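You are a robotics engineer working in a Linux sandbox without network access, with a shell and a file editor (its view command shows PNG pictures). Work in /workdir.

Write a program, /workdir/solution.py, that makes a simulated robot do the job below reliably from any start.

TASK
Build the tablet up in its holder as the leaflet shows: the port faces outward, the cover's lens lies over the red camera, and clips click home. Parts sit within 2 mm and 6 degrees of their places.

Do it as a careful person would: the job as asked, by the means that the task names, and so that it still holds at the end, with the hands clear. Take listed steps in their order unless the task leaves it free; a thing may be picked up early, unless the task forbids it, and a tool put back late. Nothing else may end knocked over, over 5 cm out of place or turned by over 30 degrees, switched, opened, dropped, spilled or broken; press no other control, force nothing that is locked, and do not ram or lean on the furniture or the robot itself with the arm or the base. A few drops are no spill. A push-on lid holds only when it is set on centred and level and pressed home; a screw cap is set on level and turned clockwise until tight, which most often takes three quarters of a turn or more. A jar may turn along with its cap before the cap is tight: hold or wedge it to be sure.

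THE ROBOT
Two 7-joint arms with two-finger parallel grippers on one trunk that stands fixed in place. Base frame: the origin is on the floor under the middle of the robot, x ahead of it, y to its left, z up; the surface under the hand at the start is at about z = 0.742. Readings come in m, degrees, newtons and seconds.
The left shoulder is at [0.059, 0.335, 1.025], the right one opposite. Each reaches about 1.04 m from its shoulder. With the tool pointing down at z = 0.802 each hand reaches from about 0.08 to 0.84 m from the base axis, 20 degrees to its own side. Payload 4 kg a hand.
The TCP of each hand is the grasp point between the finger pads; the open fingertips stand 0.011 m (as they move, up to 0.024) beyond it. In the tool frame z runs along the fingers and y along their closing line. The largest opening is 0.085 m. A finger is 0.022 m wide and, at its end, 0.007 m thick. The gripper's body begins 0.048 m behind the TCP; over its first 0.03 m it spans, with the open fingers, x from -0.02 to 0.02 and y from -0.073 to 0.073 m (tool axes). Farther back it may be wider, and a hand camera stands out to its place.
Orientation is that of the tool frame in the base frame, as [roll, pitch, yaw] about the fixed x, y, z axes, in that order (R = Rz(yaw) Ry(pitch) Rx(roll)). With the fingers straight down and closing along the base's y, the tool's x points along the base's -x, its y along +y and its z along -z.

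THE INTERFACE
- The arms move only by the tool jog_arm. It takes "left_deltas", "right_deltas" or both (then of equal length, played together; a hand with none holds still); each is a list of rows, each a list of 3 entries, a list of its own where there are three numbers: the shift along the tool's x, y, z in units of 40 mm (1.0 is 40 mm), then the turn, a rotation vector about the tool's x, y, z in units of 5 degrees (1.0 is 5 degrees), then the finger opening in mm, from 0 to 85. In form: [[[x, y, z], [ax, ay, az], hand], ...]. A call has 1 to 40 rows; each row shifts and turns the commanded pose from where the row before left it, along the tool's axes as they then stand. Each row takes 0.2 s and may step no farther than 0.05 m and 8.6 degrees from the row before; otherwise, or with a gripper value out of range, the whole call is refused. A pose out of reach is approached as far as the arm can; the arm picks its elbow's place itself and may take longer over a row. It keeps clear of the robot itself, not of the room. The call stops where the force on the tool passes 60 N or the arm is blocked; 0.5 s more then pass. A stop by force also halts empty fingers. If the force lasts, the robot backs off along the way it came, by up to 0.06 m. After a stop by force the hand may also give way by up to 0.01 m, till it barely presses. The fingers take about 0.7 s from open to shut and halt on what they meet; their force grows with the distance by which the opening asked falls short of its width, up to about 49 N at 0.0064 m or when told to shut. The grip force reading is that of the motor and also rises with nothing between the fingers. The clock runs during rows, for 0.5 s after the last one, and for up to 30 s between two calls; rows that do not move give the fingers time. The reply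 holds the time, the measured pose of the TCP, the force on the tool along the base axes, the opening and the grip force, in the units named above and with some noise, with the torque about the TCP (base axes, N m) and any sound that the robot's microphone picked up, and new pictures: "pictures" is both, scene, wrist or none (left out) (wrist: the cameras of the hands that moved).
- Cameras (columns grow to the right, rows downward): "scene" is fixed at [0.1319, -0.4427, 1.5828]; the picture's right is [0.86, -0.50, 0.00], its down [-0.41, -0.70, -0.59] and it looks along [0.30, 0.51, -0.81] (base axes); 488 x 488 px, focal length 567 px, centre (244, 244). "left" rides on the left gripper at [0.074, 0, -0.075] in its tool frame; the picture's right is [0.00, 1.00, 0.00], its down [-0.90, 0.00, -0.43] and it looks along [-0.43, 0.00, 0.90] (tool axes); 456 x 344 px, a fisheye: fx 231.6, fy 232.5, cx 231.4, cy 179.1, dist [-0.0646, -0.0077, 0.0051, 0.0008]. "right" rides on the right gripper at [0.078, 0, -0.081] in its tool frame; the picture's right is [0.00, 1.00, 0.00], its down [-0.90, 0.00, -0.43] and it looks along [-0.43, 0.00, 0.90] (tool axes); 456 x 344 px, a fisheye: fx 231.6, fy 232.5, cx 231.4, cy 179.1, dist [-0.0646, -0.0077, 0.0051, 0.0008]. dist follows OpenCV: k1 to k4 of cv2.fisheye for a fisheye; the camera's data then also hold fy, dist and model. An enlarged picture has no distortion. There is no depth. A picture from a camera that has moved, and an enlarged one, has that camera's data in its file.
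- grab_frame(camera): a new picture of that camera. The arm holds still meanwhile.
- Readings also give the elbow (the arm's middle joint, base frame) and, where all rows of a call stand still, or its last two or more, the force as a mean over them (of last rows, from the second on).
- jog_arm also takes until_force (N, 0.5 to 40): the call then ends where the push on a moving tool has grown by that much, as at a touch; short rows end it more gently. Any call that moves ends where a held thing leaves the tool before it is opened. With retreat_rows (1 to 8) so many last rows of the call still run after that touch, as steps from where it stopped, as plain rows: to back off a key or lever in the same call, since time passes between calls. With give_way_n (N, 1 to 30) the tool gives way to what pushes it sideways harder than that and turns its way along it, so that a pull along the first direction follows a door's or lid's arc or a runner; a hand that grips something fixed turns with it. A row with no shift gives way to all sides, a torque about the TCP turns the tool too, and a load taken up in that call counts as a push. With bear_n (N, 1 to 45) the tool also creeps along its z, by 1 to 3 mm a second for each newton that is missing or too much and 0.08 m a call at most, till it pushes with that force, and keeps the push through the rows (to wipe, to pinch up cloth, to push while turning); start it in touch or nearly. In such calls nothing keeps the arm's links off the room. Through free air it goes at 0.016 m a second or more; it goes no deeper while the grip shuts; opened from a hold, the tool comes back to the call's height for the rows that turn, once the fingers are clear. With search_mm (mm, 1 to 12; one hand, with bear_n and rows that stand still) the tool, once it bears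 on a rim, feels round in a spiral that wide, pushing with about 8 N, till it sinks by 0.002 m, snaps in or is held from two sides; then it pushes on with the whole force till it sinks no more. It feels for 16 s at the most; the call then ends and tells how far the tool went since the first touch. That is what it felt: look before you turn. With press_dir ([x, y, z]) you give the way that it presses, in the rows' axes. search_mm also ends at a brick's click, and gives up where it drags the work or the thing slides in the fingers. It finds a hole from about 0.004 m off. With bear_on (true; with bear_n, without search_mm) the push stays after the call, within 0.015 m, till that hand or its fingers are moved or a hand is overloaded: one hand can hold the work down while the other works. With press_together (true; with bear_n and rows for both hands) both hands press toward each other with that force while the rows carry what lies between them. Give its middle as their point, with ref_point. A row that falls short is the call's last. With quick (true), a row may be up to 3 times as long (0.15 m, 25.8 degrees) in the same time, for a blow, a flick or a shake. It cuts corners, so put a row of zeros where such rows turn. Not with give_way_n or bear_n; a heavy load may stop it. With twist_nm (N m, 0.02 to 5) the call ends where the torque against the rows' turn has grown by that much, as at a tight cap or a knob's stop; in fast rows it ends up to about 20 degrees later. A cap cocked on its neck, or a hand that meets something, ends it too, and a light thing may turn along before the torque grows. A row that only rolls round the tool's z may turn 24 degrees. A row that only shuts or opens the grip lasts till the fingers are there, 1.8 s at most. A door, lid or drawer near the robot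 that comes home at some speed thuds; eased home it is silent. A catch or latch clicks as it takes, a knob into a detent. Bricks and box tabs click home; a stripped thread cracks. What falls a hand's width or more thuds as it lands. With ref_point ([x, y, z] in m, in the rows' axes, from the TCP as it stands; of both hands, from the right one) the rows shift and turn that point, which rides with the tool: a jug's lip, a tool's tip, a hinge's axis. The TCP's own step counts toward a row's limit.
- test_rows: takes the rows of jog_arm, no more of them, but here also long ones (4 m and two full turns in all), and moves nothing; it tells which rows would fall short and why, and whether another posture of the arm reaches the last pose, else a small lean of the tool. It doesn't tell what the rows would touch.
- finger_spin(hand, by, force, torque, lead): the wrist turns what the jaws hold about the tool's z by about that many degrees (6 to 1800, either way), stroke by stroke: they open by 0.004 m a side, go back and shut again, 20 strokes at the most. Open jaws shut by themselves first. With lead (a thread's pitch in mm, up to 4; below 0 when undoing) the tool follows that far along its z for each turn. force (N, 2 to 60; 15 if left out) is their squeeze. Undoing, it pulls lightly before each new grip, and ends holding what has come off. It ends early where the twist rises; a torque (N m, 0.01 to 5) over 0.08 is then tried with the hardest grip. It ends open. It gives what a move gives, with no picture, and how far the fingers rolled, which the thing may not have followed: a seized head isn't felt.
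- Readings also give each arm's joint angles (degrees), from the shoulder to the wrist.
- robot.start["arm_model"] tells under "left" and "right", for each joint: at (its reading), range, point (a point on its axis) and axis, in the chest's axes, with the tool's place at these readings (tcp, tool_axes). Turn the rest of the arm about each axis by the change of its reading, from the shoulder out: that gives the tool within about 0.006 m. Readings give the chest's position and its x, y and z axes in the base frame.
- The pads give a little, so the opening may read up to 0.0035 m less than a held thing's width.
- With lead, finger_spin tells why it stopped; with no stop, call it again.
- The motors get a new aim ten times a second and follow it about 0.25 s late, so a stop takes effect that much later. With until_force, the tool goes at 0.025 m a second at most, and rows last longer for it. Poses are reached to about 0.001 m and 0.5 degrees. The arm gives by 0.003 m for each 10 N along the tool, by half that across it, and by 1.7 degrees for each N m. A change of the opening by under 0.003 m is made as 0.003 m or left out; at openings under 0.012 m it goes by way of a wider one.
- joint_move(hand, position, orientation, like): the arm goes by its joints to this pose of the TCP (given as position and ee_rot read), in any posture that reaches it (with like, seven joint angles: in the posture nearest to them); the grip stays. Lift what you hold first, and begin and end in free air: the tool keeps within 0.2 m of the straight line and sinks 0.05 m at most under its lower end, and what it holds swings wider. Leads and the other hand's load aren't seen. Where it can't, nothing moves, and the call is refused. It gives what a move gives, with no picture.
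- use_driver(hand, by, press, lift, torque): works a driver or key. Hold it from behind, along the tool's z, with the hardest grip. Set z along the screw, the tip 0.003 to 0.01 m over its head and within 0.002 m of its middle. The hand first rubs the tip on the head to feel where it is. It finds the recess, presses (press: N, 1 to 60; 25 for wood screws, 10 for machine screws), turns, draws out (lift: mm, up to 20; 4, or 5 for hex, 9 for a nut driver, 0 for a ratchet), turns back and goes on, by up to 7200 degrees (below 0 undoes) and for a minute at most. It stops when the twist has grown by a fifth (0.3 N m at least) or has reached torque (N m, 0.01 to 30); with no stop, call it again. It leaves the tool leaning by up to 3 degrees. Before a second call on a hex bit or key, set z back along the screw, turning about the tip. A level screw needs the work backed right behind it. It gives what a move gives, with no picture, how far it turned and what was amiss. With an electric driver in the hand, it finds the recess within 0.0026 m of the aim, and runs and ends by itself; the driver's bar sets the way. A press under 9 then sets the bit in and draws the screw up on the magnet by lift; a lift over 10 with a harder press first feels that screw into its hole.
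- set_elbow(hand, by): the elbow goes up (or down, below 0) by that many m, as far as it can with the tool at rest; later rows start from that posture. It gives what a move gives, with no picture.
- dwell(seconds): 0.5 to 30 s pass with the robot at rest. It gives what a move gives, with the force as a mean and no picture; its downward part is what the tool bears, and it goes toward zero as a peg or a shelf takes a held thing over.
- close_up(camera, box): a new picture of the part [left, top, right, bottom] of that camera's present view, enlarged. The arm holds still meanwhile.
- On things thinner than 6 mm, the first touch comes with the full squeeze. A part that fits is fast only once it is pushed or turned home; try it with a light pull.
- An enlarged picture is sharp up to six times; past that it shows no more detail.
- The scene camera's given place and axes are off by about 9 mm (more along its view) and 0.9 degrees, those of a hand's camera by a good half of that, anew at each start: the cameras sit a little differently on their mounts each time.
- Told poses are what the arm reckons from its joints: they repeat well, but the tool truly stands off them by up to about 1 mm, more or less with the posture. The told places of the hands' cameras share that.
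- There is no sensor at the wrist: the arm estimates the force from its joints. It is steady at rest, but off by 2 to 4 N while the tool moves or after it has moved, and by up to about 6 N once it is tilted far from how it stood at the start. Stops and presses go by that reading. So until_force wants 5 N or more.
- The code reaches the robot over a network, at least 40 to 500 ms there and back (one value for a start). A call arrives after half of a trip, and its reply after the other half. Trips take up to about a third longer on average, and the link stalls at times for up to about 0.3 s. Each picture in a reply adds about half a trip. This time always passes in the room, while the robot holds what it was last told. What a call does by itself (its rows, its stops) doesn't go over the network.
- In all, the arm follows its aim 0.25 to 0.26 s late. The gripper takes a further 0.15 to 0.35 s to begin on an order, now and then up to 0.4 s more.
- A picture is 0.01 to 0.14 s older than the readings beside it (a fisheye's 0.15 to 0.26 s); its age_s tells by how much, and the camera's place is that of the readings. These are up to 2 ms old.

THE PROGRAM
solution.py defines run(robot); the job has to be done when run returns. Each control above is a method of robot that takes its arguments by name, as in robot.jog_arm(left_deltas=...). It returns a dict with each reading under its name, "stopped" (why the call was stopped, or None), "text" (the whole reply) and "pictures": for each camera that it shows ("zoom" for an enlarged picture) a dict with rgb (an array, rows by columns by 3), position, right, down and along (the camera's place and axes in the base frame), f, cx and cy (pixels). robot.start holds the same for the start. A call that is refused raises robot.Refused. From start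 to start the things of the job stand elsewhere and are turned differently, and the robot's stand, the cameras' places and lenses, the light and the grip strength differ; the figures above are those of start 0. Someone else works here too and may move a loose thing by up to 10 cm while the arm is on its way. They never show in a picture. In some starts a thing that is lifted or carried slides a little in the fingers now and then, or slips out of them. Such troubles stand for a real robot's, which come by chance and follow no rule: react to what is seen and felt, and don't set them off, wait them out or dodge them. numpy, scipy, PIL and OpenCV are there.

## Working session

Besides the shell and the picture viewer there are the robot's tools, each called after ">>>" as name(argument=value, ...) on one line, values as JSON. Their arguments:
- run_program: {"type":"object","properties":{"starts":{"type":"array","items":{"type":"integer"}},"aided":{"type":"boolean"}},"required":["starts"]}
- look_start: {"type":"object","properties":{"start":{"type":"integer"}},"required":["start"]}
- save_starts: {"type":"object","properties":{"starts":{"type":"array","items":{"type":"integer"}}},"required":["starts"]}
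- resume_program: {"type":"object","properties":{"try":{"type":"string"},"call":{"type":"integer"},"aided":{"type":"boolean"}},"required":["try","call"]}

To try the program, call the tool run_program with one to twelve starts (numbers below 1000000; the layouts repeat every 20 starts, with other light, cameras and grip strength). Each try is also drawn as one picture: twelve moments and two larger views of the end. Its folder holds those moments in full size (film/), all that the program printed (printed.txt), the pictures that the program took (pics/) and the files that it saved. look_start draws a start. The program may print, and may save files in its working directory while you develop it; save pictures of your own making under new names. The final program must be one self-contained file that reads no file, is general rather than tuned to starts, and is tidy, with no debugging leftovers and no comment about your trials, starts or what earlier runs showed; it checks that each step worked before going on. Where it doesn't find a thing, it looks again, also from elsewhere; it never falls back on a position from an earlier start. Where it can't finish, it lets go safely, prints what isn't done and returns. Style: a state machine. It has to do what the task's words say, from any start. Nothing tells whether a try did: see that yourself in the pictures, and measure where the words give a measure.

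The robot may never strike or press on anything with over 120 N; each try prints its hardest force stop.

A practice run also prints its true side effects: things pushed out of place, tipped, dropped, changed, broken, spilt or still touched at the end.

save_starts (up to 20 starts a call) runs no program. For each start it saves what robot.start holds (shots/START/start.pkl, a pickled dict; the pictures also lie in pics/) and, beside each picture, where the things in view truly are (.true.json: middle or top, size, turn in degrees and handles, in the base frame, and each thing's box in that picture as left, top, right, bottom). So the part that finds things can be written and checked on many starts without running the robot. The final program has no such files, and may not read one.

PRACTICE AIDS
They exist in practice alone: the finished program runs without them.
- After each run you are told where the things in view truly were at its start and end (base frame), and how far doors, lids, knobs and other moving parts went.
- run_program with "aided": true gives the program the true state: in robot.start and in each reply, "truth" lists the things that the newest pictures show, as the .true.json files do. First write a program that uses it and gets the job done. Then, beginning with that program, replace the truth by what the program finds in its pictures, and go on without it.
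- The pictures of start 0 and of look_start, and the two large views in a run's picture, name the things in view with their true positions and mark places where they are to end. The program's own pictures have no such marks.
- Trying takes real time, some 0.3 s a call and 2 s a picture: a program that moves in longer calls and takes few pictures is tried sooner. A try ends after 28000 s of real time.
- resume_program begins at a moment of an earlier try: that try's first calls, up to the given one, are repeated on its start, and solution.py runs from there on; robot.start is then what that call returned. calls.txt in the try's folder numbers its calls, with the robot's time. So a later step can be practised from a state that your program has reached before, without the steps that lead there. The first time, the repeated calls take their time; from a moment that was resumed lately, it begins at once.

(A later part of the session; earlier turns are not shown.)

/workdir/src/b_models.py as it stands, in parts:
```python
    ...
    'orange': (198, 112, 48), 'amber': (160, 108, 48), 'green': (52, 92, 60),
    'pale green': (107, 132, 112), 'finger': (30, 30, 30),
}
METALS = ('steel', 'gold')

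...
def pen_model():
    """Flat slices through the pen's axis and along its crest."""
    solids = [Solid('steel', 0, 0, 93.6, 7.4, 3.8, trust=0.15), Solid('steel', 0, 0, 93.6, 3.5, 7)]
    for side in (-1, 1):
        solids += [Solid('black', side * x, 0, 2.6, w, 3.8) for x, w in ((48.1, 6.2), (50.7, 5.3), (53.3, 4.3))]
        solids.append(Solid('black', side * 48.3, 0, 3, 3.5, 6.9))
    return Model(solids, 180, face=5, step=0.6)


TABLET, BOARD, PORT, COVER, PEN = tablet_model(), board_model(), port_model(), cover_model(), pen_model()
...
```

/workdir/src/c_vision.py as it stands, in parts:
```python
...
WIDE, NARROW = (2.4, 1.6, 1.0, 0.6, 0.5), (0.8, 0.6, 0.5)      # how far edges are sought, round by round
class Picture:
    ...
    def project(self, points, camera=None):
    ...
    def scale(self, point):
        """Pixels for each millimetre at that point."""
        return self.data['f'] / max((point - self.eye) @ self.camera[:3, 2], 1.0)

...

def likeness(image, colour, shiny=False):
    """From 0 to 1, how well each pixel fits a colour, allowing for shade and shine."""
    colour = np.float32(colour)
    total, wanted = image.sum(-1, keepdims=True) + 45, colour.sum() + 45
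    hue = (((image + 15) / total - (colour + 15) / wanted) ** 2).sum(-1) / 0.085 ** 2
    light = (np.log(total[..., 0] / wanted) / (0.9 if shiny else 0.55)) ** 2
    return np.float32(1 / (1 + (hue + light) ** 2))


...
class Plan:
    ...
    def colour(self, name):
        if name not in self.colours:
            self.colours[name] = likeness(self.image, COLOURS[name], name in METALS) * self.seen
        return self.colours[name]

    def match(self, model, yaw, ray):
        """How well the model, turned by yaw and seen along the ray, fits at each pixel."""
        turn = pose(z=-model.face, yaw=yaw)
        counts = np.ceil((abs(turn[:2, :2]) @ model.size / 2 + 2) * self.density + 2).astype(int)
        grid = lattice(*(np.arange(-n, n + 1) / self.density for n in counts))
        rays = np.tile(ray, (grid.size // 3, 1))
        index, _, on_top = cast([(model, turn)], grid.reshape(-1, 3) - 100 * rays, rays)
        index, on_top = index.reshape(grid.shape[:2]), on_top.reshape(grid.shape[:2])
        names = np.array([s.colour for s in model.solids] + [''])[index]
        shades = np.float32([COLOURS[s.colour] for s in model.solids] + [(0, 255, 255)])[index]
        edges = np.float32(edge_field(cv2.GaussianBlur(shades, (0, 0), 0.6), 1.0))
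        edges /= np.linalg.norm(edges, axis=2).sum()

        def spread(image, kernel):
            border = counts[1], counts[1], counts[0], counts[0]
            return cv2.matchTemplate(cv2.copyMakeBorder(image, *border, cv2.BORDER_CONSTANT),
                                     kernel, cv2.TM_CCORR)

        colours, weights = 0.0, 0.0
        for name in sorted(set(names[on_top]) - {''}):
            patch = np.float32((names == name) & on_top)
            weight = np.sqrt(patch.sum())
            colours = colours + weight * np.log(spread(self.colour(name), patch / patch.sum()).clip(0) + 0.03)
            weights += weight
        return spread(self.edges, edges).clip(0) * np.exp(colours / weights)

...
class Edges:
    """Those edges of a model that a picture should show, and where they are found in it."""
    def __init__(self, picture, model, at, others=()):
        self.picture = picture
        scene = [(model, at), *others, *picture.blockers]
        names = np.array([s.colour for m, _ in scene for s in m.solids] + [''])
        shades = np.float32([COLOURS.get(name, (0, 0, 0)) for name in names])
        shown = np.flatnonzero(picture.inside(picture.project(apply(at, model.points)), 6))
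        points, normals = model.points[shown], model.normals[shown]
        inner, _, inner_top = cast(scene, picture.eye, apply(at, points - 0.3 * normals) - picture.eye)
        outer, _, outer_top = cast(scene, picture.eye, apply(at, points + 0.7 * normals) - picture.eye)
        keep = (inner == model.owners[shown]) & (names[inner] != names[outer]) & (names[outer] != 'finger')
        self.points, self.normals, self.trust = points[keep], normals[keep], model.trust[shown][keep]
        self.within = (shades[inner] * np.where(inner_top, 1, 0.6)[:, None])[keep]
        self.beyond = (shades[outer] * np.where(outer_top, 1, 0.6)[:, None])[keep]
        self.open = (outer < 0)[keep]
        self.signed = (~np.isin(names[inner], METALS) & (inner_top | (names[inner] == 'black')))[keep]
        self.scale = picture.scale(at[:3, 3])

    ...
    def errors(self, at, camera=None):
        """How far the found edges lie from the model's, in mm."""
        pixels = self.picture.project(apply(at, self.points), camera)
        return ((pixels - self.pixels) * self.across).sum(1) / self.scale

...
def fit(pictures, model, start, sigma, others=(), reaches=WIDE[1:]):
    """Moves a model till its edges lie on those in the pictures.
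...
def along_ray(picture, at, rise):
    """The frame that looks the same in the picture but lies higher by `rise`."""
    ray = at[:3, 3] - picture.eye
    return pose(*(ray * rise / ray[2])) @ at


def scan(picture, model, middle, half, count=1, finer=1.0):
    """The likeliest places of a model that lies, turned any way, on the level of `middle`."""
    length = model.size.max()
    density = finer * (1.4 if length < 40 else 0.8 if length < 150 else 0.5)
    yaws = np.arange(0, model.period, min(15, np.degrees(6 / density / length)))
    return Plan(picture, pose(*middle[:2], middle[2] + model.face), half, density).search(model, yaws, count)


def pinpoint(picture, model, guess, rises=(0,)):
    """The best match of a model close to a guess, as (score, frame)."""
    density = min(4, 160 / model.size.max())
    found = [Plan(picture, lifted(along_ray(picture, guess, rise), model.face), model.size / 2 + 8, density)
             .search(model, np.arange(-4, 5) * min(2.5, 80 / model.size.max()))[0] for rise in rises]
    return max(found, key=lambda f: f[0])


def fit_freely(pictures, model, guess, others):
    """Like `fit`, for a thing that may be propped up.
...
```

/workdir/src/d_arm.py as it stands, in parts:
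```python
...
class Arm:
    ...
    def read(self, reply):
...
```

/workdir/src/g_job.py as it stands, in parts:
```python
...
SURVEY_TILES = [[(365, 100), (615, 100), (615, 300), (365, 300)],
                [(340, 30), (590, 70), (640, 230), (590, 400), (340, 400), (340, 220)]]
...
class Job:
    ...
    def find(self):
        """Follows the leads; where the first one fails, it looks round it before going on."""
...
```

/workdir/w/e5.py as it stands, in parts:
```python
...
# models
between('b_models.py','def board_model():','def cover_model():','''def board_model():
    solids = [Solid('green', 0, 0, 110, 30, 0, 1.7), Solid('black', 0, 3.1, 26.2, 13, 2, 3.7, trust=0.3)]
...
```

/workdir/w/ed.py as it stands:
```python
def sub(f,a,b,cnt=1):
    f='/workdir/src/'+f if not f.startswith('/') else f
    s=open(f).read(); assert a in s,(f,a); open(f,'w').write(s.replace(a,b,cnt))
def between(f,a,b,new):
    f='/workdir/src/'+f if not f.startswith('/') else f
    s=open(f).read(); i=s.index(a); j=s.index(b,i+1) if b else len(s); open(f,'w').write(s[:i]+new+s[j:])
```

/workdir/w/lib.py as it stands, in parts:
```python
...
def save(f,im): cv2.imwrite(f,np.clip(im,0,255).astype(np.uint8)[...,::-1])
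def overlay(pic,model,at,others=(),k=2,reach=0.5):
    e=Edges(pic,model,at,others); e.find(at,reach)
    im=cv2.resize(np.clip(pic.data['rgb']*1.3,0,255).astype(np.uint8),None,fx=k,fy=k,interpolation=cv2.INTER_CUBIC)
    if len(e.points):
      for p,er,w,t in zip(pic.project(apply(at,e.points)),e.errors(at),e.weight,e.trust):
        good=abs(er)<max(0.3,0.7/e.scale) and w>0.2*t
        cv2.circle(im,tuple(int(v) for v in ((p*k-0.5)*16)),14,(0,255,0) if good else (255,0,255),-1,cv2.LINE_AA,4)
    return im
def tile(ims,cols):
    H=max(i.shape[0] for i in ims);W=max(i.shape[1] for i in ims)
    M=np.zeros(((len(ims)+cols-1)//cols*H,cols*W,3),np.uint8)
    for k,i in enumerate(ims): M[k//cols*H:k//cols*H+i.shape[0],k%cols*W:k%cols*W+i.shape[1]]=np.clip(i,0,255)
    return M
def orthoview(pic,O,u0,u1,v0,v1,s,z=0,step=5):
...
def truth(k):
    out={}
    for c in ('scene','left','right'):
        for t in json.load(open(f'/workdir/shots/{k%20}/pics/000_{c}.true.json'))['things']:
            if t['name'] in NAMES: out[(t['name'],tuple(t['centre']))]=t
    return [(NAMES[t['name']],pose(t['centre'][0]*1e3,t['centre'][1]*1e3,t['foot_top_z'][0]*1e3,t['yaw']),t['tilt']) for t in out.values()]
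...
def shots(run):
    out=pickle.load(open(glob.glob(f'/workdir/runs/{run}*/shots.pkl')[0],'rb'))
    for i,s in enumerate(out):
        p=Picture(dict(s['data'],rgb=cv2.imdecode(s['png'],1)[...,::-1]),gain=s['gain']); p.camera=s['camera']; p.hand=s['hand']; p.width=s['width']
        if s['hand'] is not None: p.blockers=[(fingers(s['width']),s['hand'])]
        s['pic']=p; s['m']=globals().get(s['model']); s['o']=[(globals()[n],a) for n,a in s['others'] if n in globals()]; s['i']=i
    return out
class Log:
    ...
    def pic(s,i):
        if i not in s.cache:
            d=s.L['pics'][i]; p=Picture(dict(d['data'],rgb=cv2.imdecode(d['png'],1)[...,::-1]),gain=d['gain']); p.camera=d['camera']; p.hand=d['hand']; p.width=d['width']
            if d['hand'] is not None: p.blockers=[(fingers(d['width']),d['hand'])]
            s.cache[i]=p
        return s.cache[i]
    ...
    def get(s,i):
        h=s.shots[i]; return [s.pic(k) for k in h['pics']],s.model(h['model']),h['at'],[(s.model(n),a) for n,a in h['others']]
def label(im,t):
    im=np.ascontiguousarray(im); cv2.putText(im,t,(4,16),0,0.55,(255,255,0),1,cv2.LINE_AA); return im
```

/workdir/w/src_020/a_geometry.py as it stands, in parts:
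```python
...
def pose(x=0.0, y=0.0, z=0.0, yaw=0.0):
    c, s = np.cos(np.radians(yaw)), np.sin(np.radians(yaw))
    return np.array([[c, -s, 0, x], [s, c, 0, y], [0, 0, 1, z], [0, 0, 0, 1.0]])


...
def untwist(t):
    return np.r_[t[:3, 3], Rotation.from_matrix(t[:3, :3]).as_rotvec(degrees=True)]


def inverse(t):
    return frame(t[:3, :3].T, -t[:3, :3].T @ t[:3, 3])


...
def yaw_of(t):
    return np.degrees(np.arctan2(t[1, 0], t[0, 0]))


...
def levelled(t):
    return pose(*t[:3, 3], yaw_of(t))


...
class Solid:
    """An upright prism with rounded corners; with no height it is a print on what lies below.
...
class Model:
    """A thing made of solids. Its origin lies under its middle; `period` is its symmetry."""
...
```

```bash
cd /workdir && grep -B9 -A100 "\[486\]" runs/021_start0/printed.txt | grep -v "pinpoint\|^RECOVER\|^FIND\|^APPROACH\|^PICK" | cut -c1-150 | head -64
```

```text
     feel 766.0 tips 742.0 rel [ 0.01 -0.22  7.49] [1.4, -1.6, 1.8]
     fingers 9.0 -> 14.0, 28 N [1.4, 0.0, -1.5]
CARRY left bridge [call 478, 1001 s, cpu 186]
SEAT left bridge [call 479, 1004 s, cpu 186]
     #116 fit BRIDGE q=0.95 [540.65  72.88 768.46] yaw -89.6 tilt 0.1 d [ 0.38 -1.29 -0.08 -0.19 -0.16  0.39]
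     #117 fit built q=0.72 [520.18  39.98 754.13] yaw -90.0 tilt 0.0 d [ 0.17  0.01  0.01  0.01 -0.01  0.09]
     feel 784.1 tips 760.0 rel [-0.22  0.44  9.17] [-2.1, -1.7, 3.6]
     #118 fit BRIDGE q=0.99 [542.03  73.59 765.29] yaw -90.3 tilt 0.3 d [-0.01  0.08 -0.07  0.2   0.05 -0.1 ]
     #119 fit built q=0.75 [520.51  40.33 754.11] yaw -90.1 tilt 0.0 d [-0.18  0.34 -0.01  0.   -0.01  0.03]
   [486] STOP stopped in row 1 (right hand): the held thing left the tool; the commanded pose is now the measured one
     feel 786.3 tips 762.2 rel [-0.19  0.5  11.34] [1.0, 0.2, 2.6]
left bridge, seat: it slipped out of the fingers
     #120 fit_freely BRIDGE q=0.88 [542.25  72.47 756.07] yaw 92.0 tilt 0.1 d [ 0.15 -0.05  0.04 -0.11  0.   -1.25]
     #121 fit_freely BRIDGE q=0.55 [542.26  72.58 756.5 ] yaw 92.0 tilt 0.1 d [ 0.11 -0.01  0.44  0.04 -0.04  0.04]
     #122 fit_freely BRIDGE q=0.92 [542.11  72.57 758.72] yaw 91.9 tilt 0.1 d [-0.01  0.15  2.21 -0.01  0.08 -0.08]
     #123 fit_freely BRIDGE q=0.46 [542.18  73.06 756.97] yaw 92.3 tilt 0.2 d [ 0.49 -0.09 -1.74  0.19  0.04  0.39]
     grip left hand [539.61  72.49 783.43] yaw -178 rel [ 0.    2.5  24.71  0.    0.   90.  ] w 14.0 room 0.4 bite 1.9 True cost 0.85 expo 0
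     feel 783.9 tips 759.9 rel [ 0.39 -0.29  7.  ] [-0.5, 0.8, 2.9]
     fingers 9.0 -> 14.0, 26 N [-0.1, 1.2, 1.6]
   [506] STOP stopped in row 2 (left hand): the held thing left the tool; the commanded pose is now the measured one
left bridge, pick: it slipped out of the fingers
     #124 fit_freely BRIDGE q=0.95 [542.7   73.24 755.41] yaw 91.8 tilt 0.2 d [ 0.1   0.06  0.01  0.18 -0.05 -1.39]
     #125 fit_freely BRIDGE q=0.43 [542.92  72.41 757.53] yaw 91.8 tilt 0.1 d [-0.84 -0.19  2.12 -0.23 -0.03 -0.06]
     grip left hand [535.42  72.17 783.46] yaw 2 rel [ 0.   -7.5  25.93  0.    0.   90.  ] w 14.0 room 0.4 bite 0.7 True cost 1.98 expo 0
     feel 783.9 tips 759.9 rel [-0.12 -0.17  7.  ] [-1.4, 1.1, 4.3]
left bridge, pick: a finger met something beside it
RELOCATE left bridge [call 516, 1094 s, cpu 208]
     #126 fit built q=0.77 [521.3   39.99 753.23] yaw -89.9 tilt 0.0 d [ 0.6   0.48  0.04 -0.03  0.03  0.05]
     #127 fit_freely BRIDGE q=0.95 [542.75  72.76 755.62] yaw 91.8 tilt 0.2 d [ 0.14  0.18  0.02  0.16 -0.05 -1.38]
     #128 fit_freely BRIDGE q=0.88 [542.99  72.8  758.19] yaw 91.8 tilt 0.2 d [ 0.03 -0.23  2.57  0.03 -0.07 -0.03]
     #129 fit_freely BRIDGE q=0.77 [542.97  72.5  757.44] yaw 92.1 tilt 0.2 d [-0.3   0.04 -0.75 -0.17 -0.07  0.25]
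     grip left hand [540.47  72.41 783.43] yaw 2 rel [ 0.   -2.5  25.99  0.    0.   90.  ] w 14.0 room 0.4 bite 0.6 True cost 1.95 expo 0
     feel 783.9 tips 759.9 rel [ 0.23 -0.41  7.  ] [-1.4, -0.2, 2.7]
left bridge, pick: a finger met something beside it
     #130 fit_freely BRIDGE q=0.93 [542.95  72.84 755.63] yaw 92.4 tilt 0.2 d [ 0.11  0.04  0.03  0.15 -0.01 -0.82]
     #131 fit_freely BRIDGE q=0.91 [543.15  72.79 758.83] yaw 91.8 tilt 0.2 d [-0.06 -0.19  3.2  -0.04 -0.09 -0.63]
     #132 fit_freely BRIDGE q=0.92 [543.02  72.86 757.37] yaw 92.1 tilt 0.3 d [ 0.07  0.13 -1.46  0.18 -0.21  0.35]
     #133 fit_freely BRIDGE q=0.45 [543.13  72.4  757.34] yaw 91.9 tilt 0.2 d [-0.46 -0.09 -0.03 -0.19 -0.1  -0.2 ]
     grip left hand [535.53  72.58 783.43] yaw 2 rel [ 0.   -7.5  26.06  0.    0.   90.  ] w 14.0 room 0.4 bite 0.6 True cost 2.61 expo 0
     feel 783.9 tips 759.9 rel [-0.03 -0.28  7.  ] [-0.6, 1.0, 4.6]
left bridge, pick: a finger met something beside it
     #134 fit_freely BRIDGE q=0.95 [542.6   73.03 755.51] yaw 91.8 tilt 0.2 d [-0.09  0.03  0.02  0.22 -0.03 -1.44]
     #135 fit_freely BRIDGE q=0.86 [542.86  72.98 757.93] yaw 91.8 tilt 0.3 d [-0.05 -0.25  2.41  0.07 -0.08 -0.02]
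     #136 fit_freely BRIDGE q=0.87 [542.92  73.   757.28] yaw 91.9 tilt 0.2 d [ 0.02 -0.06 -0.64  0.13 -0.19  0.15]
     #137 fit_freely BRIDGE q=0.49 [542.84  72.59 757.3 ] yaw 92.0 tilt 0.1 d [-0.41  0.09  0.02 -0.13 -0.07  0.04]
     grip left hand [542.92  73.   783.43] yaw 2 rel [ 0.    0.   26.15  0.    0.   90.  ] w 14.0 room 0.4 bite 0.5 True cost 3.60 expo 0
     feel 783.6 tips 759.6 rel [ 0.08 -0.    6.7 ] [-1.4, 1.0, 2.9]
     fingers 9.0 -> 3.5, 4 N [0.7, -2.4, 3.6]
     fingers 17.5 -> 18.0, 0 N [0.6, 0.7, -0.4]
left bridge, pick: the fingers did not close on it
RELOCATE left bridge [call 556, 1214 s, cpu 247]
     #138 fit built q=0.76 [521.01  40.92 753.18] yaw -89.9 tilt 0.0 d [-0.33  0.19 -0.01 -0.02  0.03  0.06]
     #139 fit_freely BRIDGE q=0.95 [542.6   73.96 755.51] yaw 87.3 tilt 0.2 d [-0.02  0.06  0.01  0.21 -0.    1.12]
     #140 fit_freely BRIDGE q=0.82 [542.84  73.93 757.96] yaw 87.3 tilt 0.3 d [-0.01 -0.23  2.46  0.05 -0.04 -0.02]
     #141 fit_freely BRIDGE q=0.81 [542.91  73.92 756.87] yaw 87.4 tilt 0.2 d [-0.01 -0.07 -1.1   0.04 -0.21  0.15]
     #142 fit_freely BRIDGE q=0.43 [542.78  73.45 757.12] yaw 87.4 tilt 0.2 d [-0.47  0.11  0.25 -0.17 -0.07 -0.04]
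     grip left hand [535.42  74.25 783.43] yaw -3 rel [ 0.   -7.5  26.56  0.    0.   90.  ] w 14.0 room 0.4 bite 0.1 True cost 5.11 expo 0
     feel 783.8 tips 759.8 rel [ 0.68 -0.15  6.9 ] [-0.7, -0.6, 1.0]
     fingers 9.0 -> 8.5, 3 N [-0.3, -4.2, 0.5]
     fingers 17.5 -> 17.3, 0 N [-0.2, -1.1, -0.5]
left bridge, pick: the fingers did not close on it
     #143 fit_freely BRIDGE q=0.94 [542.7   74.24 755.53] yaw 99.5 tilt 0.2 d [ 0.12 -0.02  0.03  0.15 -0.05  1.3 ]
     #144 fit_freely BRIDGE q=0.70 [542.88  74.47 758.26] yaw 99.7 tilt 0.1 d [ 0.2  -0.21  2.73 -0.01  0.01  0.16]
     #145 fit_freely BRIDGE q=0.80 [542.86  74.07 756.79] yaw 99.7 tilt 0.2 d [-0.4   0.08 -1.47 -0.17  0.03 -0.02]
```

```bash
cd /workdir/w && cat > t15.py <<'EOF'
from lib import *
ims=[]
for run,idx in (('020_start3',[149,150,151,154]),('021_start0',[185,186,187,190]),('021_start4',[147,164])):
    L=Log(run)
    for i in idx:
        P,m,at,o=L.get(i); ims.append(label(orthoview(P[-1],levelled(at),-75,75,-14,14,4.3,z=4,step=0),'%s %d'%(run[-1],i)))
A=tile(ims,2)
L=Log('021_start4'); V=[L.pic(i) for i,m,h in L.L['views']]
print([(i,m[:2]) for i,m,h in L.L['views']])
B=tile([cv2.resize(p.data['rgb'],(A.shape[1]//4,A.shape[1]//4)) for p in V[:8]],4)
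save('a.png',np.vstack([A[:,:B.shape[1]],B]))
EOF
python3 t15.py; sed -n '417,422p' ../runs/021_start0/calls.txt | cut -c1-400
```

```text
[(108, array([340., -30.])), (109, array([590., -70.])), (110, array([ 640., -230.])), (111, array([ 590., -400.])), (112, array([ 340., -400.])), (113, array([ 340., -220.])), (114, array([340.,  30.])), (115, array([590.,  70.])), (116, array([640., 230.])), (117, array([590., 400.])), (118, array([340., 400.])), (119, array([340., 220.]))]
417 871.6 s jog_arm
418 873.5 s jog_arm
419 875.3 s jog_arm
420 877.3 s jog_arm
421 878.3 s jog_arm
422 888.9 s jog_arm
```

View /workdir/w/a.png

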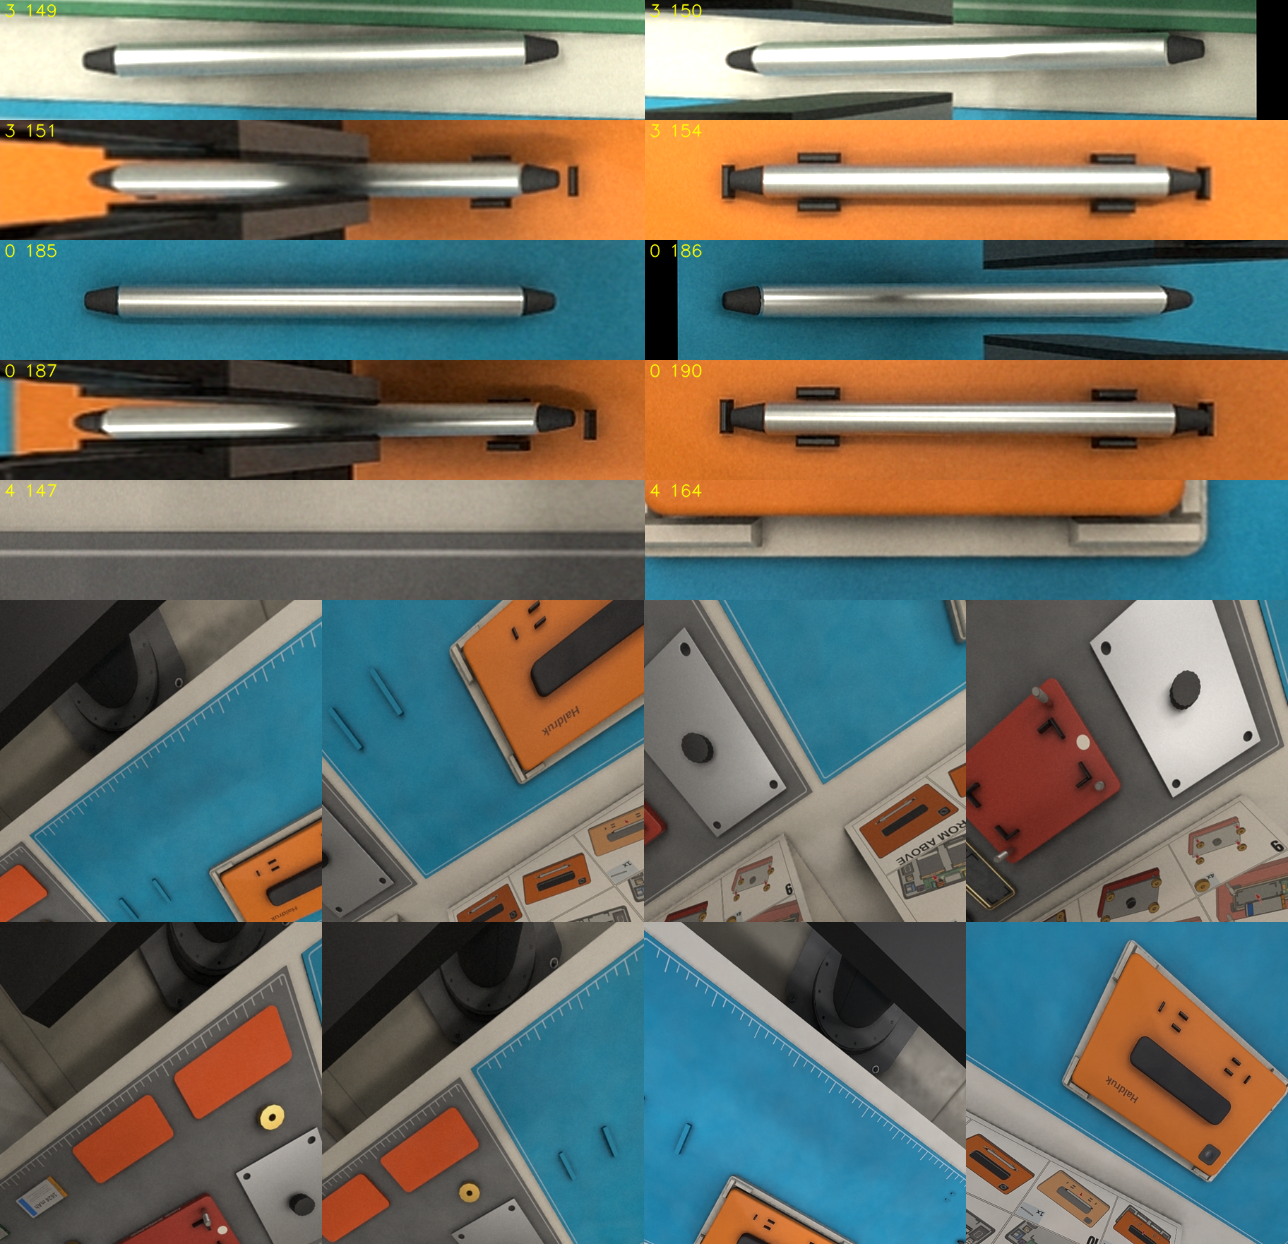

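```bash
cd /workdir && cat > w/t16.py <<'EOF'
# lead ranking on the first survey of logged runs: true scores against the best false one
from lib import *
import sys,re
PENS={3:(514,342),0:(372,119),4:(295,405)}
names=sys.argv[1].split(',')
for run in sys.argv[2:]:
    L=Log(run); k=int(run.split('start')[1])%20
    last=max(max(h['pics']) for h in L.shots if h['tag'].startswith('SET_UP'))
    tiles=[(x,y*s) for s in (-1,1) for x,y in SURVEY_TILES[0]]
    T=truth(k); txt=open(L.dir+'/printed.txt').read()
    for n in names:
        m=globals()[n]; t=time.time(); found=[]
        for i,(x,y) in enumerate(tiles): found+=scan(L.pic(last+1+i),m,np.array([x,y,742.]),150,count=3)
        tr=[a[:2,3] for nn,a,_ in T if nn==n]+([np.array(PENS[k])] if n=='PEN' and k in PENS else [])
        tol=35 if n=='PEN' else 9
        good=[max([s for s,a in found if np.linalg.norm(a[:2,3]-p)<tol],default=0) for p in tr]
        bad=sorted([(round(s,2),*a[:2,3].round().astype(int).tolist()) for s,a in found if all(np.linalg.norm(a[:2,3]-p)>(tol+m.radius) for p in tr)],reverse=True)[:2]
        print(run[-6:],n,np.round(good,2),bad,'%.1fs'%(time.time()-t))
EOF
cd w; ALL=SPEAKER,LARGE_CAMERA,ANTENNA,SMALL_CAMERA,PORT,MOTOR,BOARD,MODEM,READER,SHIELD,BATTERY,BRIDGE,PEN
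python3 t16.py $ALL 021_start4 021_start0 > old.txt &
cd ..; sleep 8; python3 - <<'EOF'
import sys; sys.path.insert(0,'w')
from ed import *
sub('c_vision.py',"""        edges /= np.linalg.norm(edges, axis=2).sum()

""","""        crosswise = edges @ (np.cos(np.radians(2 * yaw)), np.sin(np.radians(2 * yaw))) > 0
        sides = [edges * part[..., None] / np.linalg.norm(edges[part], axis=1).sum() for part in (crosswise, ~crosswise)]

""")
sub('c_vision.py',"return spread(self.edges, edges).clip(0) * np.exp(colours / weights)","return np.sqrt(np.prod([spread(self.edges, side).clip(0) for side in sides], 0)) * np.exp(colours / weights)")
sub('c_vision.py','''def likeness(image, colour, shiny=False):
    """From 0 to 1, how well each pixel fits a colour, allowing for shade and shine."""''','''def likeness(image, colour, shade=0.55):
    """From 0 to 1, how well each pixel fits a colour whose brightness varies by `shade`."""''')
sub('c_vision.py',"(0.9 if shiny else 0.55)","shade")
sub('c_vision.py',"COLOURS[name], name in METALS)","COLOURS[name], METALS.get(name, 0.55))")
sub('c_vision.py',"np.isin(names[inner], METALS)","np.isin(names[inner], list(METALS))")
sub('b_models.py',"METALS = ('steel', 'gold')","METALS = {'steel': 0.9, 'gold': 0.9, 'chrome': 0.6}      # how much their brightness varies")
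sub('b_models.py',"'finger': (30, 30, 30),","'chrome': (175, 172, 168), 'finger': (30, 30, 30),")
sub('b_models.py',"Solid('steel', 0, 0, 93.6, 7.4, 3.8, trust=0.15), Solid('steel', 0, 0, 93.6, 3.5, 7)","Solid('chrome', 0, 0, 93.6, 7.4, 3.8, trust=0.15), Solid('chrome', 0, 0, 93.6, 3.5, 7)")
EOF
cd w; python3 t16.py $ALL 021_start4 021_start0 > new.txt; wait; paste -d'\n' old.txt new.txt | awk 'NR%2{a=$0;next}{sub(/^[a-z0-9]+ [A-Z_]+ /,"",$0); printf "%-82s| %s\n",a,$0}'
```

```text
start4 SPEAKER [0.78 0.81] [(0.4, 496, 9), (0.4, 495, 176)] 6.2s                  | [0.78 0.81] [(0.38, 496, 171), (0.38, 496, 9)] 11.4s
start4 LARGE_CAMERA [0.15] [(0.1, 746, -111), (0.1, 435, 346)] 1.3s               | [0.15] [(0.1, 746, -111), (0.1, 435, 346)] 2.0s
start4 ANTENNA [0.5] [(0.34, 529, 175), (0.33, 530, 171)] 4.2s                    | [0.49] [(0.29, 530, 175), (0.28, 531, 171)] 6.7s
start4 SMALL_CAMERA [0.41] [(0.14, 566, 27), (0.14, 453, -250)] 1.4s              | [0.41] [(0.14, 566, 27), (0.14, 453, -250)] 1.8s
start4 PORT [0.25] [(0.21, 551, 6), (0.2, 551, 2)] 9.3s                           | [0.25] [(0.2, 551, 6), (0.2, 551, 2)] 12.0s
start4 MOTOR [0.6] [(0.5, 611, 178), (0.5, 611, 177)] 0.5s                        | [0.6] [(0.5, 611, 178), (0.5, 611, 177)] 0.6s
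start4 BOARD [0.28] [(0.12, 572, 415), (0.1, 559, 91)] 14.1s                      | [0.26] [(0.09, 559, 91), (0.09, 331, 416)] 18.3s
start4 MODEM [0.52] [(0.16, 306, 87), (0.13, 414, 200)] 2.2s                      | [0.52] [(0.16, 306, 87), (0.12, 414, 200)] 3.6s
start4 READER [0.6] [(0.13, 270, -4), (0.12, 425, 103)] 2.2s                      | [0.6] [(0.12, 425, 103), (0.12, 420, 96)] 3.7s
start4 SHIELD [0.84] [(0.83, 529, 176), (0.8, 529, 170)] 3.7s                     | [0.83] [(0.8, 529, 176), (0.76, 529, 170)] 6.2s
start4 BATTERY [0.7  0.58] [(0.17, 482, 179), (0.16, 482, 181)] 7.0s              | [0.69 0.58] [(0.18, 482, 179), (0.16, 482, 181)] 9.4s
start4 BRIDGE [0.48 0.34] [(0.18, 524, 8), (0.17, 524, 11)] 2.3s                  | [0.48 0.34] [(0.18, 524, 8), (0.17, 524, 11)] 3.2s
start4 PEN [0] [(0.71, 529, -215), (0.71, 519, -215)] 4.1s                        | [0.22] [(0.46, 382, -96), (0.32, 711, 195)] 6.3s
start0 SPEAKER [0.78 0.77] [(0.4, 496, 124), (0.38, 491, 124)] 5.6s               | [0.79 0.77] [(0.38, 496, 124), (0.37, 491, -42)] 9.2s
start0 LARGE_CAMERA [0.33] [(0.11, 716, -69), (0.08, 733, 2)] 1.3s                | [0.33] [(0.11, 716, -69), (0.08, 733, 3)] 1.8s
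start0 ANTENNA [0.57] [(0.34, 530, 124), (0.26, 479, -259)] 3.7s                  | [0.57] [(0.29, 530, 124), (0.23, 318, -136)] 5.8s
start0 SMALL_CAMERA [0.31] [(0.17, 624, 100), (0.16, 566, -26)] 1.2s              | [0.31] [(0.17, 624, 100), (0.16, 566, -26)] 1.7s
start0 PORT [0.31] [(0.21, 551, -45), (0.12, 402, 31)] 8.1s                       | [0.31] [(0.2, 551, -45), (0.12, 402, 31)] 11.7s
start0 MOTOR [0.59] [(0.5, 400, 31), (0.5, 399, 31)] 0.4s                         | [0.59] [(0.5, 400, 32), (0.5, 399, 31)] 0.6s
start0 BOARD [0.17] [(0.15, 538, 430), (0.14, 519, 430)] 13.4s                    | [0.13] [(0.08, 526, 125), (0.08, 522, -45)] 17.8s
start0 MODEM [0.59] [(0.16, 431, 29), (0.16, 431, 28)] 2.1s                       | [0.56] [(0.17, 431, 29), (0.16, 431, 28)] 3.4s
start0 READER [0.63] [(0.2, 326, 418), (0.14, 316, -215)] 2.1s                    | [0.63] [(0.19, 326, 419), (0.14, 316, -215)] 3.4s
start0 SHIELD [0.79] [(0.84, 529, 124), (0.56, 564, -259)] 3.4s                   | [0.78] [(0.81, 530, 124), (0.48, 368, -130)] 6.2s
start0 BATTERY [0.7  0.68] [(0.17, 482, -49), (0.16, 482, 130)] 6.6s              | [0.69 0.67] [(0.17, 482, -49), (0.16, 482, 130)] 9.4s
start0 BRIDGE [0.48 0.46] [(0.19, 524, -40), (0.15, 715, 222)] 2.0s               | [0.48 0.46] [(0.19, 524, -40), (0.14, 715, 223)] 3.3s
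start0 PEN [0.66] [(0.68, 588, 9), (0.68, 588, 4)] 3.9s                           | [0.51] [(0.31, 471, 91), (0.3, 465, -16)] 6.4s
```

```bash
cd /workdir/w && cat > t17.py <<'EOF'
from lib import *
L=Log('021_start4'); last=max(max(h['pics']) for h in L.shots if h['tag'].startswith('SET_UP'))
ims=[]
for i,(x,y) in ((0,(365,-100)),(4,(365,100)),(7,(365,300))):
    ims.append(orthoview(L.pic(last+1+i),pose(x,y,745),-160,160,-160,160,1.5,step=40))
ims.append(orthoview(L.pic(118),pose(340,400,745),-160,160,-160,160,1.5,step=40))
for i in (118,):
    print([(round(s,2),a[:2,3].round(),round(yaw_of(a))) for s,a in scan(L.pic(i),PEN,np.array([340,400,742.]),150,count=3)])
save('a.png',tile(ims,2))
EOF
python3 t17.py
```

```text
[(0.47, array([349., 376.]), 98), (0.23, array([296., 385.]), 0), (0.23, array([298., 396.]), 177)]
```

View /workdir/w/a.png

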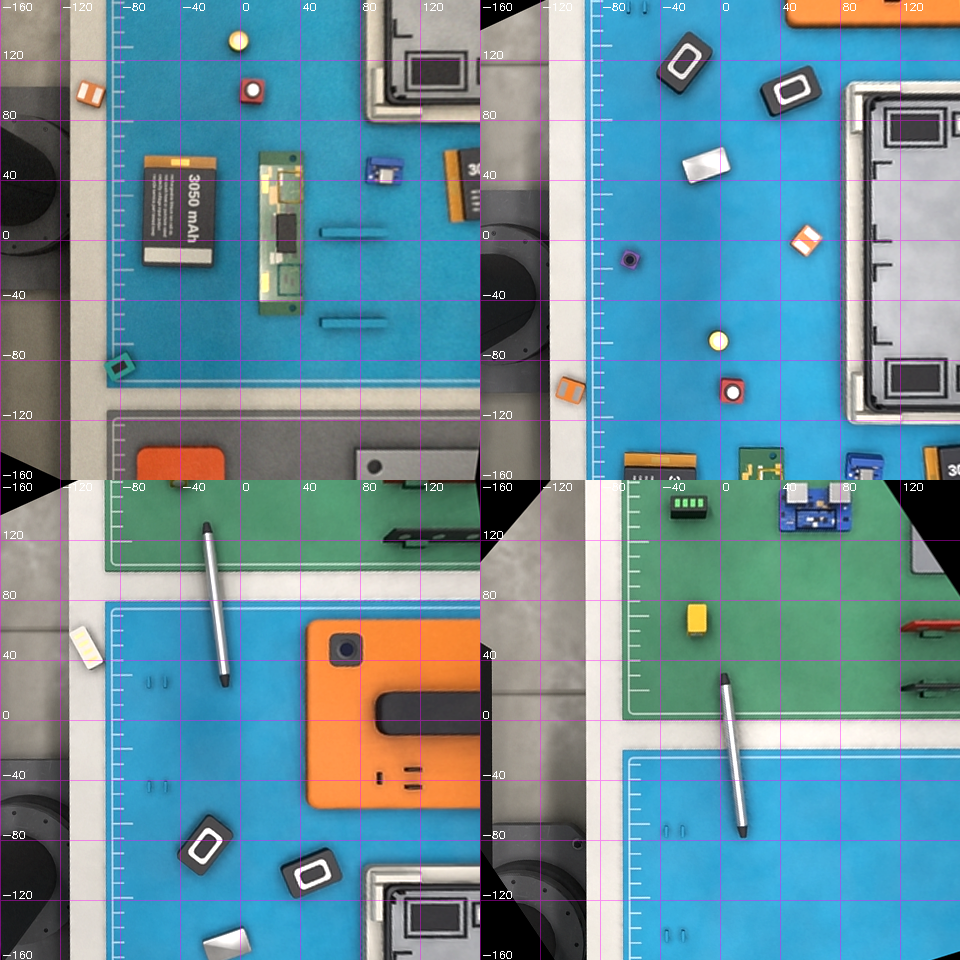

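```bash
cd /workdir/w && cat > t15.py <<'EOF'
from lib import *
ims=[];ims2=[]
for run,idx in (('021_start0',[45,56,58,54]),('020_start3',[53,63])):
    L=Log(run)
    for i in idx:
        P,m,at,o=L.get(i); p=P[-1]
        if 'SEAT' not in L.shots[i]['tag']: at,q=fit_freely(P,m,L.shots[i]['start'],o)
        im=overlay(p,m,at,o,k=4); c=(p.project(at[:3,3])*4).astype(int); r=int(20*4*p.scale(at[:3,3]))
        ims.append(label(cv2.resize(im[max(0,c[1]-r):c[1]+r,max(0,c[0]-r):c[0]+r],(430,430)),'%s %d'%(run[-1],i)))
save('a.png',tile(ims,3))
EOF
python3 t15.py
```

```text
(no output)
```

View /workdir/w/a.png

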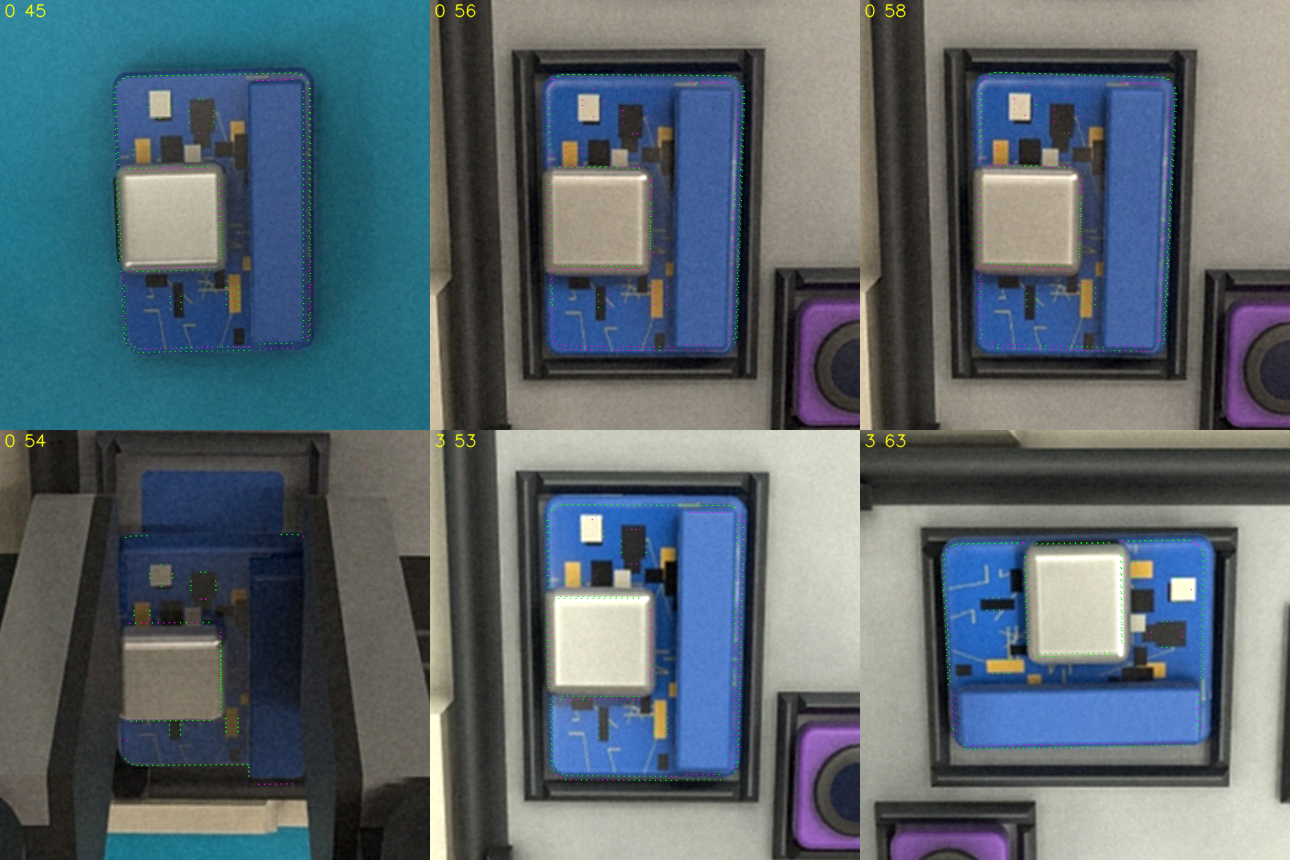

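```bash
cd /workdir/w && cat > tune.py <<'EOF'
from lib import *
import sys
def samples(name,runs,zs,tags=('FIND','CHECK','APPROACH'),minq=0.4,skip=()):
    S=[]; m=globals()[name]
    for run in runs:
        L=Log(run)
        for i,h in enumerate(L.shots):
            if h['model']!=name or h['tag'].split()[0] not in tags or (run,i) in skip: continue
            P,_,at,o=L.get(i); z=min(zs,key=lambda z:abs(z-at[2,3]))
            if abs(z-at[2,3])>3: continue
            a=levelled(along_ray(P[-1],at,z-at[2,3]))
            a=pinpoint(P[-1],m,a)[1]
            a,q=max([fit(P[-1:],m,a@pose(dx,dy),(2,2,0.05,0.05,0.05,2),o,reaches=NARROW) for dx in(-.6,0,.6) for dy in (-.6,0,.6)],key=lambda f:f[1])
            if q>minq: S.append((P[-1:],a,o,run[-1]+' %d'%i))
    print(len(S),'samples'); return S
def tune(mk,p,S,steps=(0.4,0.2,0.1),limit=520):
    t0=time.time()
    def score(p,keep=False):
        m=mk(p); t=0
        for k,(P,a,o,n) in enumerate(S):
            a2,q=fit(P,m,a,(2,2,0.1,0.1,0.1,2),o,reaches=(0.6,0.5)); e=Edges(P[0],m,a2,o); e.find(a2,0.6)
            t+=(e.trust*np.exp(-(e.errors(a2)/0.25)**2)*(e.weight>0.2*e.trust)).sum()/e.trust.sum()
            if keep: S[k]=(P,levelled(pose(*(a2[:2,3]-a[:2,3]))@a),o,n)
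        return t/len(S)
    best=score(p); print(best)
    for d in steps:
        for k in p:
            if time.time()-t0>limit: break
            for s in (d,-d):
                moved=False
                for _ in range(3):
                    q=dict(p); q[k]=round(p[k]+s,2); v=score(q)
                    if v>best+0.0015: best,p,moved=v,q,True
                    else: break
                if moved: break
        best=score(p,True); print('%.3f'%best,p,flush=True)
    m=mk(p)
    for P,a,o,n in S:
        b,q=fit_freely(P,m,a,o); print(n,'%.2f'%q,untwist(inverse(a)@b))
EOF
cat > t18.py <<'EOF'
from tune import *
def mk(p):
    s=[Solid('blue',0,0,p['w'],p['h'],0,p['t'],1.5),Solid('blue',p['bx'],0,p['bw'],p['bh'],2.6,p['bz']),Solid('steel',p['sx'],0,p['sw'],p['sh'],2.6,p['sz'],0.8,trust=0.3)]
    marks=[(c,p[k+'x'],p[k+'y'],w,h) for k,c,w,h in (('a','white',2,2.25),('c','yellow',1.15,3.4),('d','yellow',1.4,2.3),('e','black',1,3.1),('f','black',2.2,2.8))]
    return Model(s+[Solid(*m,p['mz'],radius=0.4,trust=1.5) for m in marks],face=3,step=0.5)
p=dict(w=17.5,h=23.5,t=2.6,mz=3,bx=-5.5,bw=5,bh=22.4,bz=6,sx=4.1,sw=9.2,sh=8.5,sz=5.6,ax=4.7,ay=-9.45,cx=-1.5,cy=6.8,dx=6.5,dy=-5.6,ex=3.8,ey=7.3,fx=1,fy=-8.4)
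S=samples('PORT',['020_start3','021_start0','021_start4'],[742.05,754])
tune(mk,p,S[::2] if len(S)>16 else S)
EOF
cat > t19.py <<'EOF'
from tune import *
def mk(p):
    s=[Solid('chrome',0,0,p['L'],p['W'],p['z'],trust=0.3),Solid('chrome',0,0,p['L2'],p['W2'],p['z2'])]
    for side in (-1,1):
        s+=[Solid('black',side*(p['L']/2+p['tl']*(k+0.5)),0,p['tl']+0.02,p['w0']+k*(p['w2']-p['w0'])/2,p['z']) for k in range(3)]
        s.append(Solid('black',side*(p['L2']/2+1.5),0,3,p['W2'],p['z2']-0.1))
    return Model(s,180,face=5,step=0.6)
p=dict(L=93.6,W=7.4,z=3.8,L2=93.6,W2=3.5,z2=7,tl=2.6,w0=6.2,w2=4.3)
S=samples('PEN',['020_start3','021_start0'],[740.1,742.05,766.2],minq=0.2,skip=[('020_start3',154)])
tune(mk,p,S,steps=(0.5,0.3,0.15))
EOF
(timeout 575 python3 t18.py > o1.txt 2>&1 &); timeout 570 python3 t19.py; sleep 100; cat o1.txt
```

```text
5 samples
0.41856469912553756
0.539 {'L': 95.1, 'W': 7.9, 'z': 3.8, 'L2': 93.6, 'W2': 3.5, 'z2': 7, 'tl': 2.6, 'w0': 6.7, 'w2': 4.3}
0.542 {'L': 95.1, 'W': 7.9, 'z': 3.8, 'L2': 93.6, 'W2': 3.8, 'z2': 7, 'tl': 2.6, 'w0': 6.7, 'w2': 4.3}
0.544 {'L': 95.1, 'W': 7.9, 'z': 3.65, 'L2': 93.6, 'W2': 3.8, 'z2': 7, 'tl': 2.6, 'w0': 6.7, 'w2': 4.3}
3 149 0.79 [-0.02 -0.    0.31 -0.   -0.04  0.12]
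3 150 0.83 [ 0.56 -0.02  1.39 -0.   -0.87  0.29]
0 185 0.53 [-0.01 -0.01 -0.23 -0.    0.04  0.35]
0 186 0.73 [ 1.9  -0.1  -3.47  0.   -2.25 -0.14]
0 190 0.50 [-0.11 -0.06 -0.46 -0.   -0.62  0.24]
27 samples
0.5616078676693363
0.650 {'w': 17.9, 'h': 23.9, 't': 2.6, 'mz': 3, 'bx': -5.5, 'bw': 4.6, 'bh': 22.4, 'bz': 6, 'sx': 4.1, 'sw': 9.6, 'sh': 8.9, 'sz': 5.6, 'ax': 4.7, 'ay': -9.45, 'cx': -1.5, 'cy': 6.8, 'dx': 6.5, 'dy': -5.6, 'ex': 3.8, 'ey': 7.3, 'fx': 1, 'fy': -8.4}
0.657 {'w': 18.1, 'h': 23.9, 't': 2.4, 'mz': 3, 'bx': -5.5, 'bw': 4.6, 'bh': 22.4, 'bz': 6, 'sx': 4.1, 'sw': 9.4, 'sh': 8.9, 'sz': 5.6, 'ax': 4.7, 'ay': -9.45, 'cx': -1.5, 'cy': 6.8, 'dx': 6.5, 'dy': -5.6, 'ex': 3.8, 'ey': 7.3, 'fx': 1, 'fy': -8.4}
0.667 {'w': 18.0, 'h': 23.9, 't': 2.4, 'mz': 3, 'bx': -5.5, 'bw': 4.6, 'bh': 22.4, 'bz': 6, 'sx': 4.1, 'sw': 9.4, 'sh': 8.9, 'sz': 5.6, 'ax': 4.8, 'ay': -9.45, 'cx': -1.4, 'cy': 6.8, 'dx': 6.5, 'dy': -5.6, 'ex': 3.8, 'ey': 7.3, 'fx': 1.1, 'fy': -8.4}
3 47 0.62 [-0.   -0.   -0.04  0.01 -0.11  0.14]
3 49 0.87 [-0.01  0.    0.01  0.12  0.12 -0.49]
3 53 0.78 [-0.   -0.   -0.02 -0.02  0.1  -0.15]
3 55 0.83 [-0.   -0.   -0.03 -0.05  0.11 -0.06]
3 57 0.87 [ 0.03 -0.    0.06  0.02  0.13 -0.04]
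3 59 0.80 [-0.01 -0.01 -0.   -0.03  0.13  1.95]
3 63 0.70 [ 0.   -0.    0.01  0.   -0.01  0.19]
0 48 0.62 [-0.   -0.   -0.03 -0.02  0.02  0.  ]
0 50 0.92 [-0.    0.    0.03  0.05  0.08  0.02]
0 52 0.92 [-0.    0.   -0.02  0.06  0.14 -0.04]
0 56 0.87 [-0.01  0.01  0.02 -0.08  0.12  0.95]
0 59 0.93 [-0.    0.01  0.04  0.15  0.01 -0.06]
4 45 0.57 [-0.27  0.   -0.07 -0.02 -0.08 -0.2 ]
4 49 0.71 [ 0.   -0.    0.03 -0.07 -0.02  0.3 ]
```

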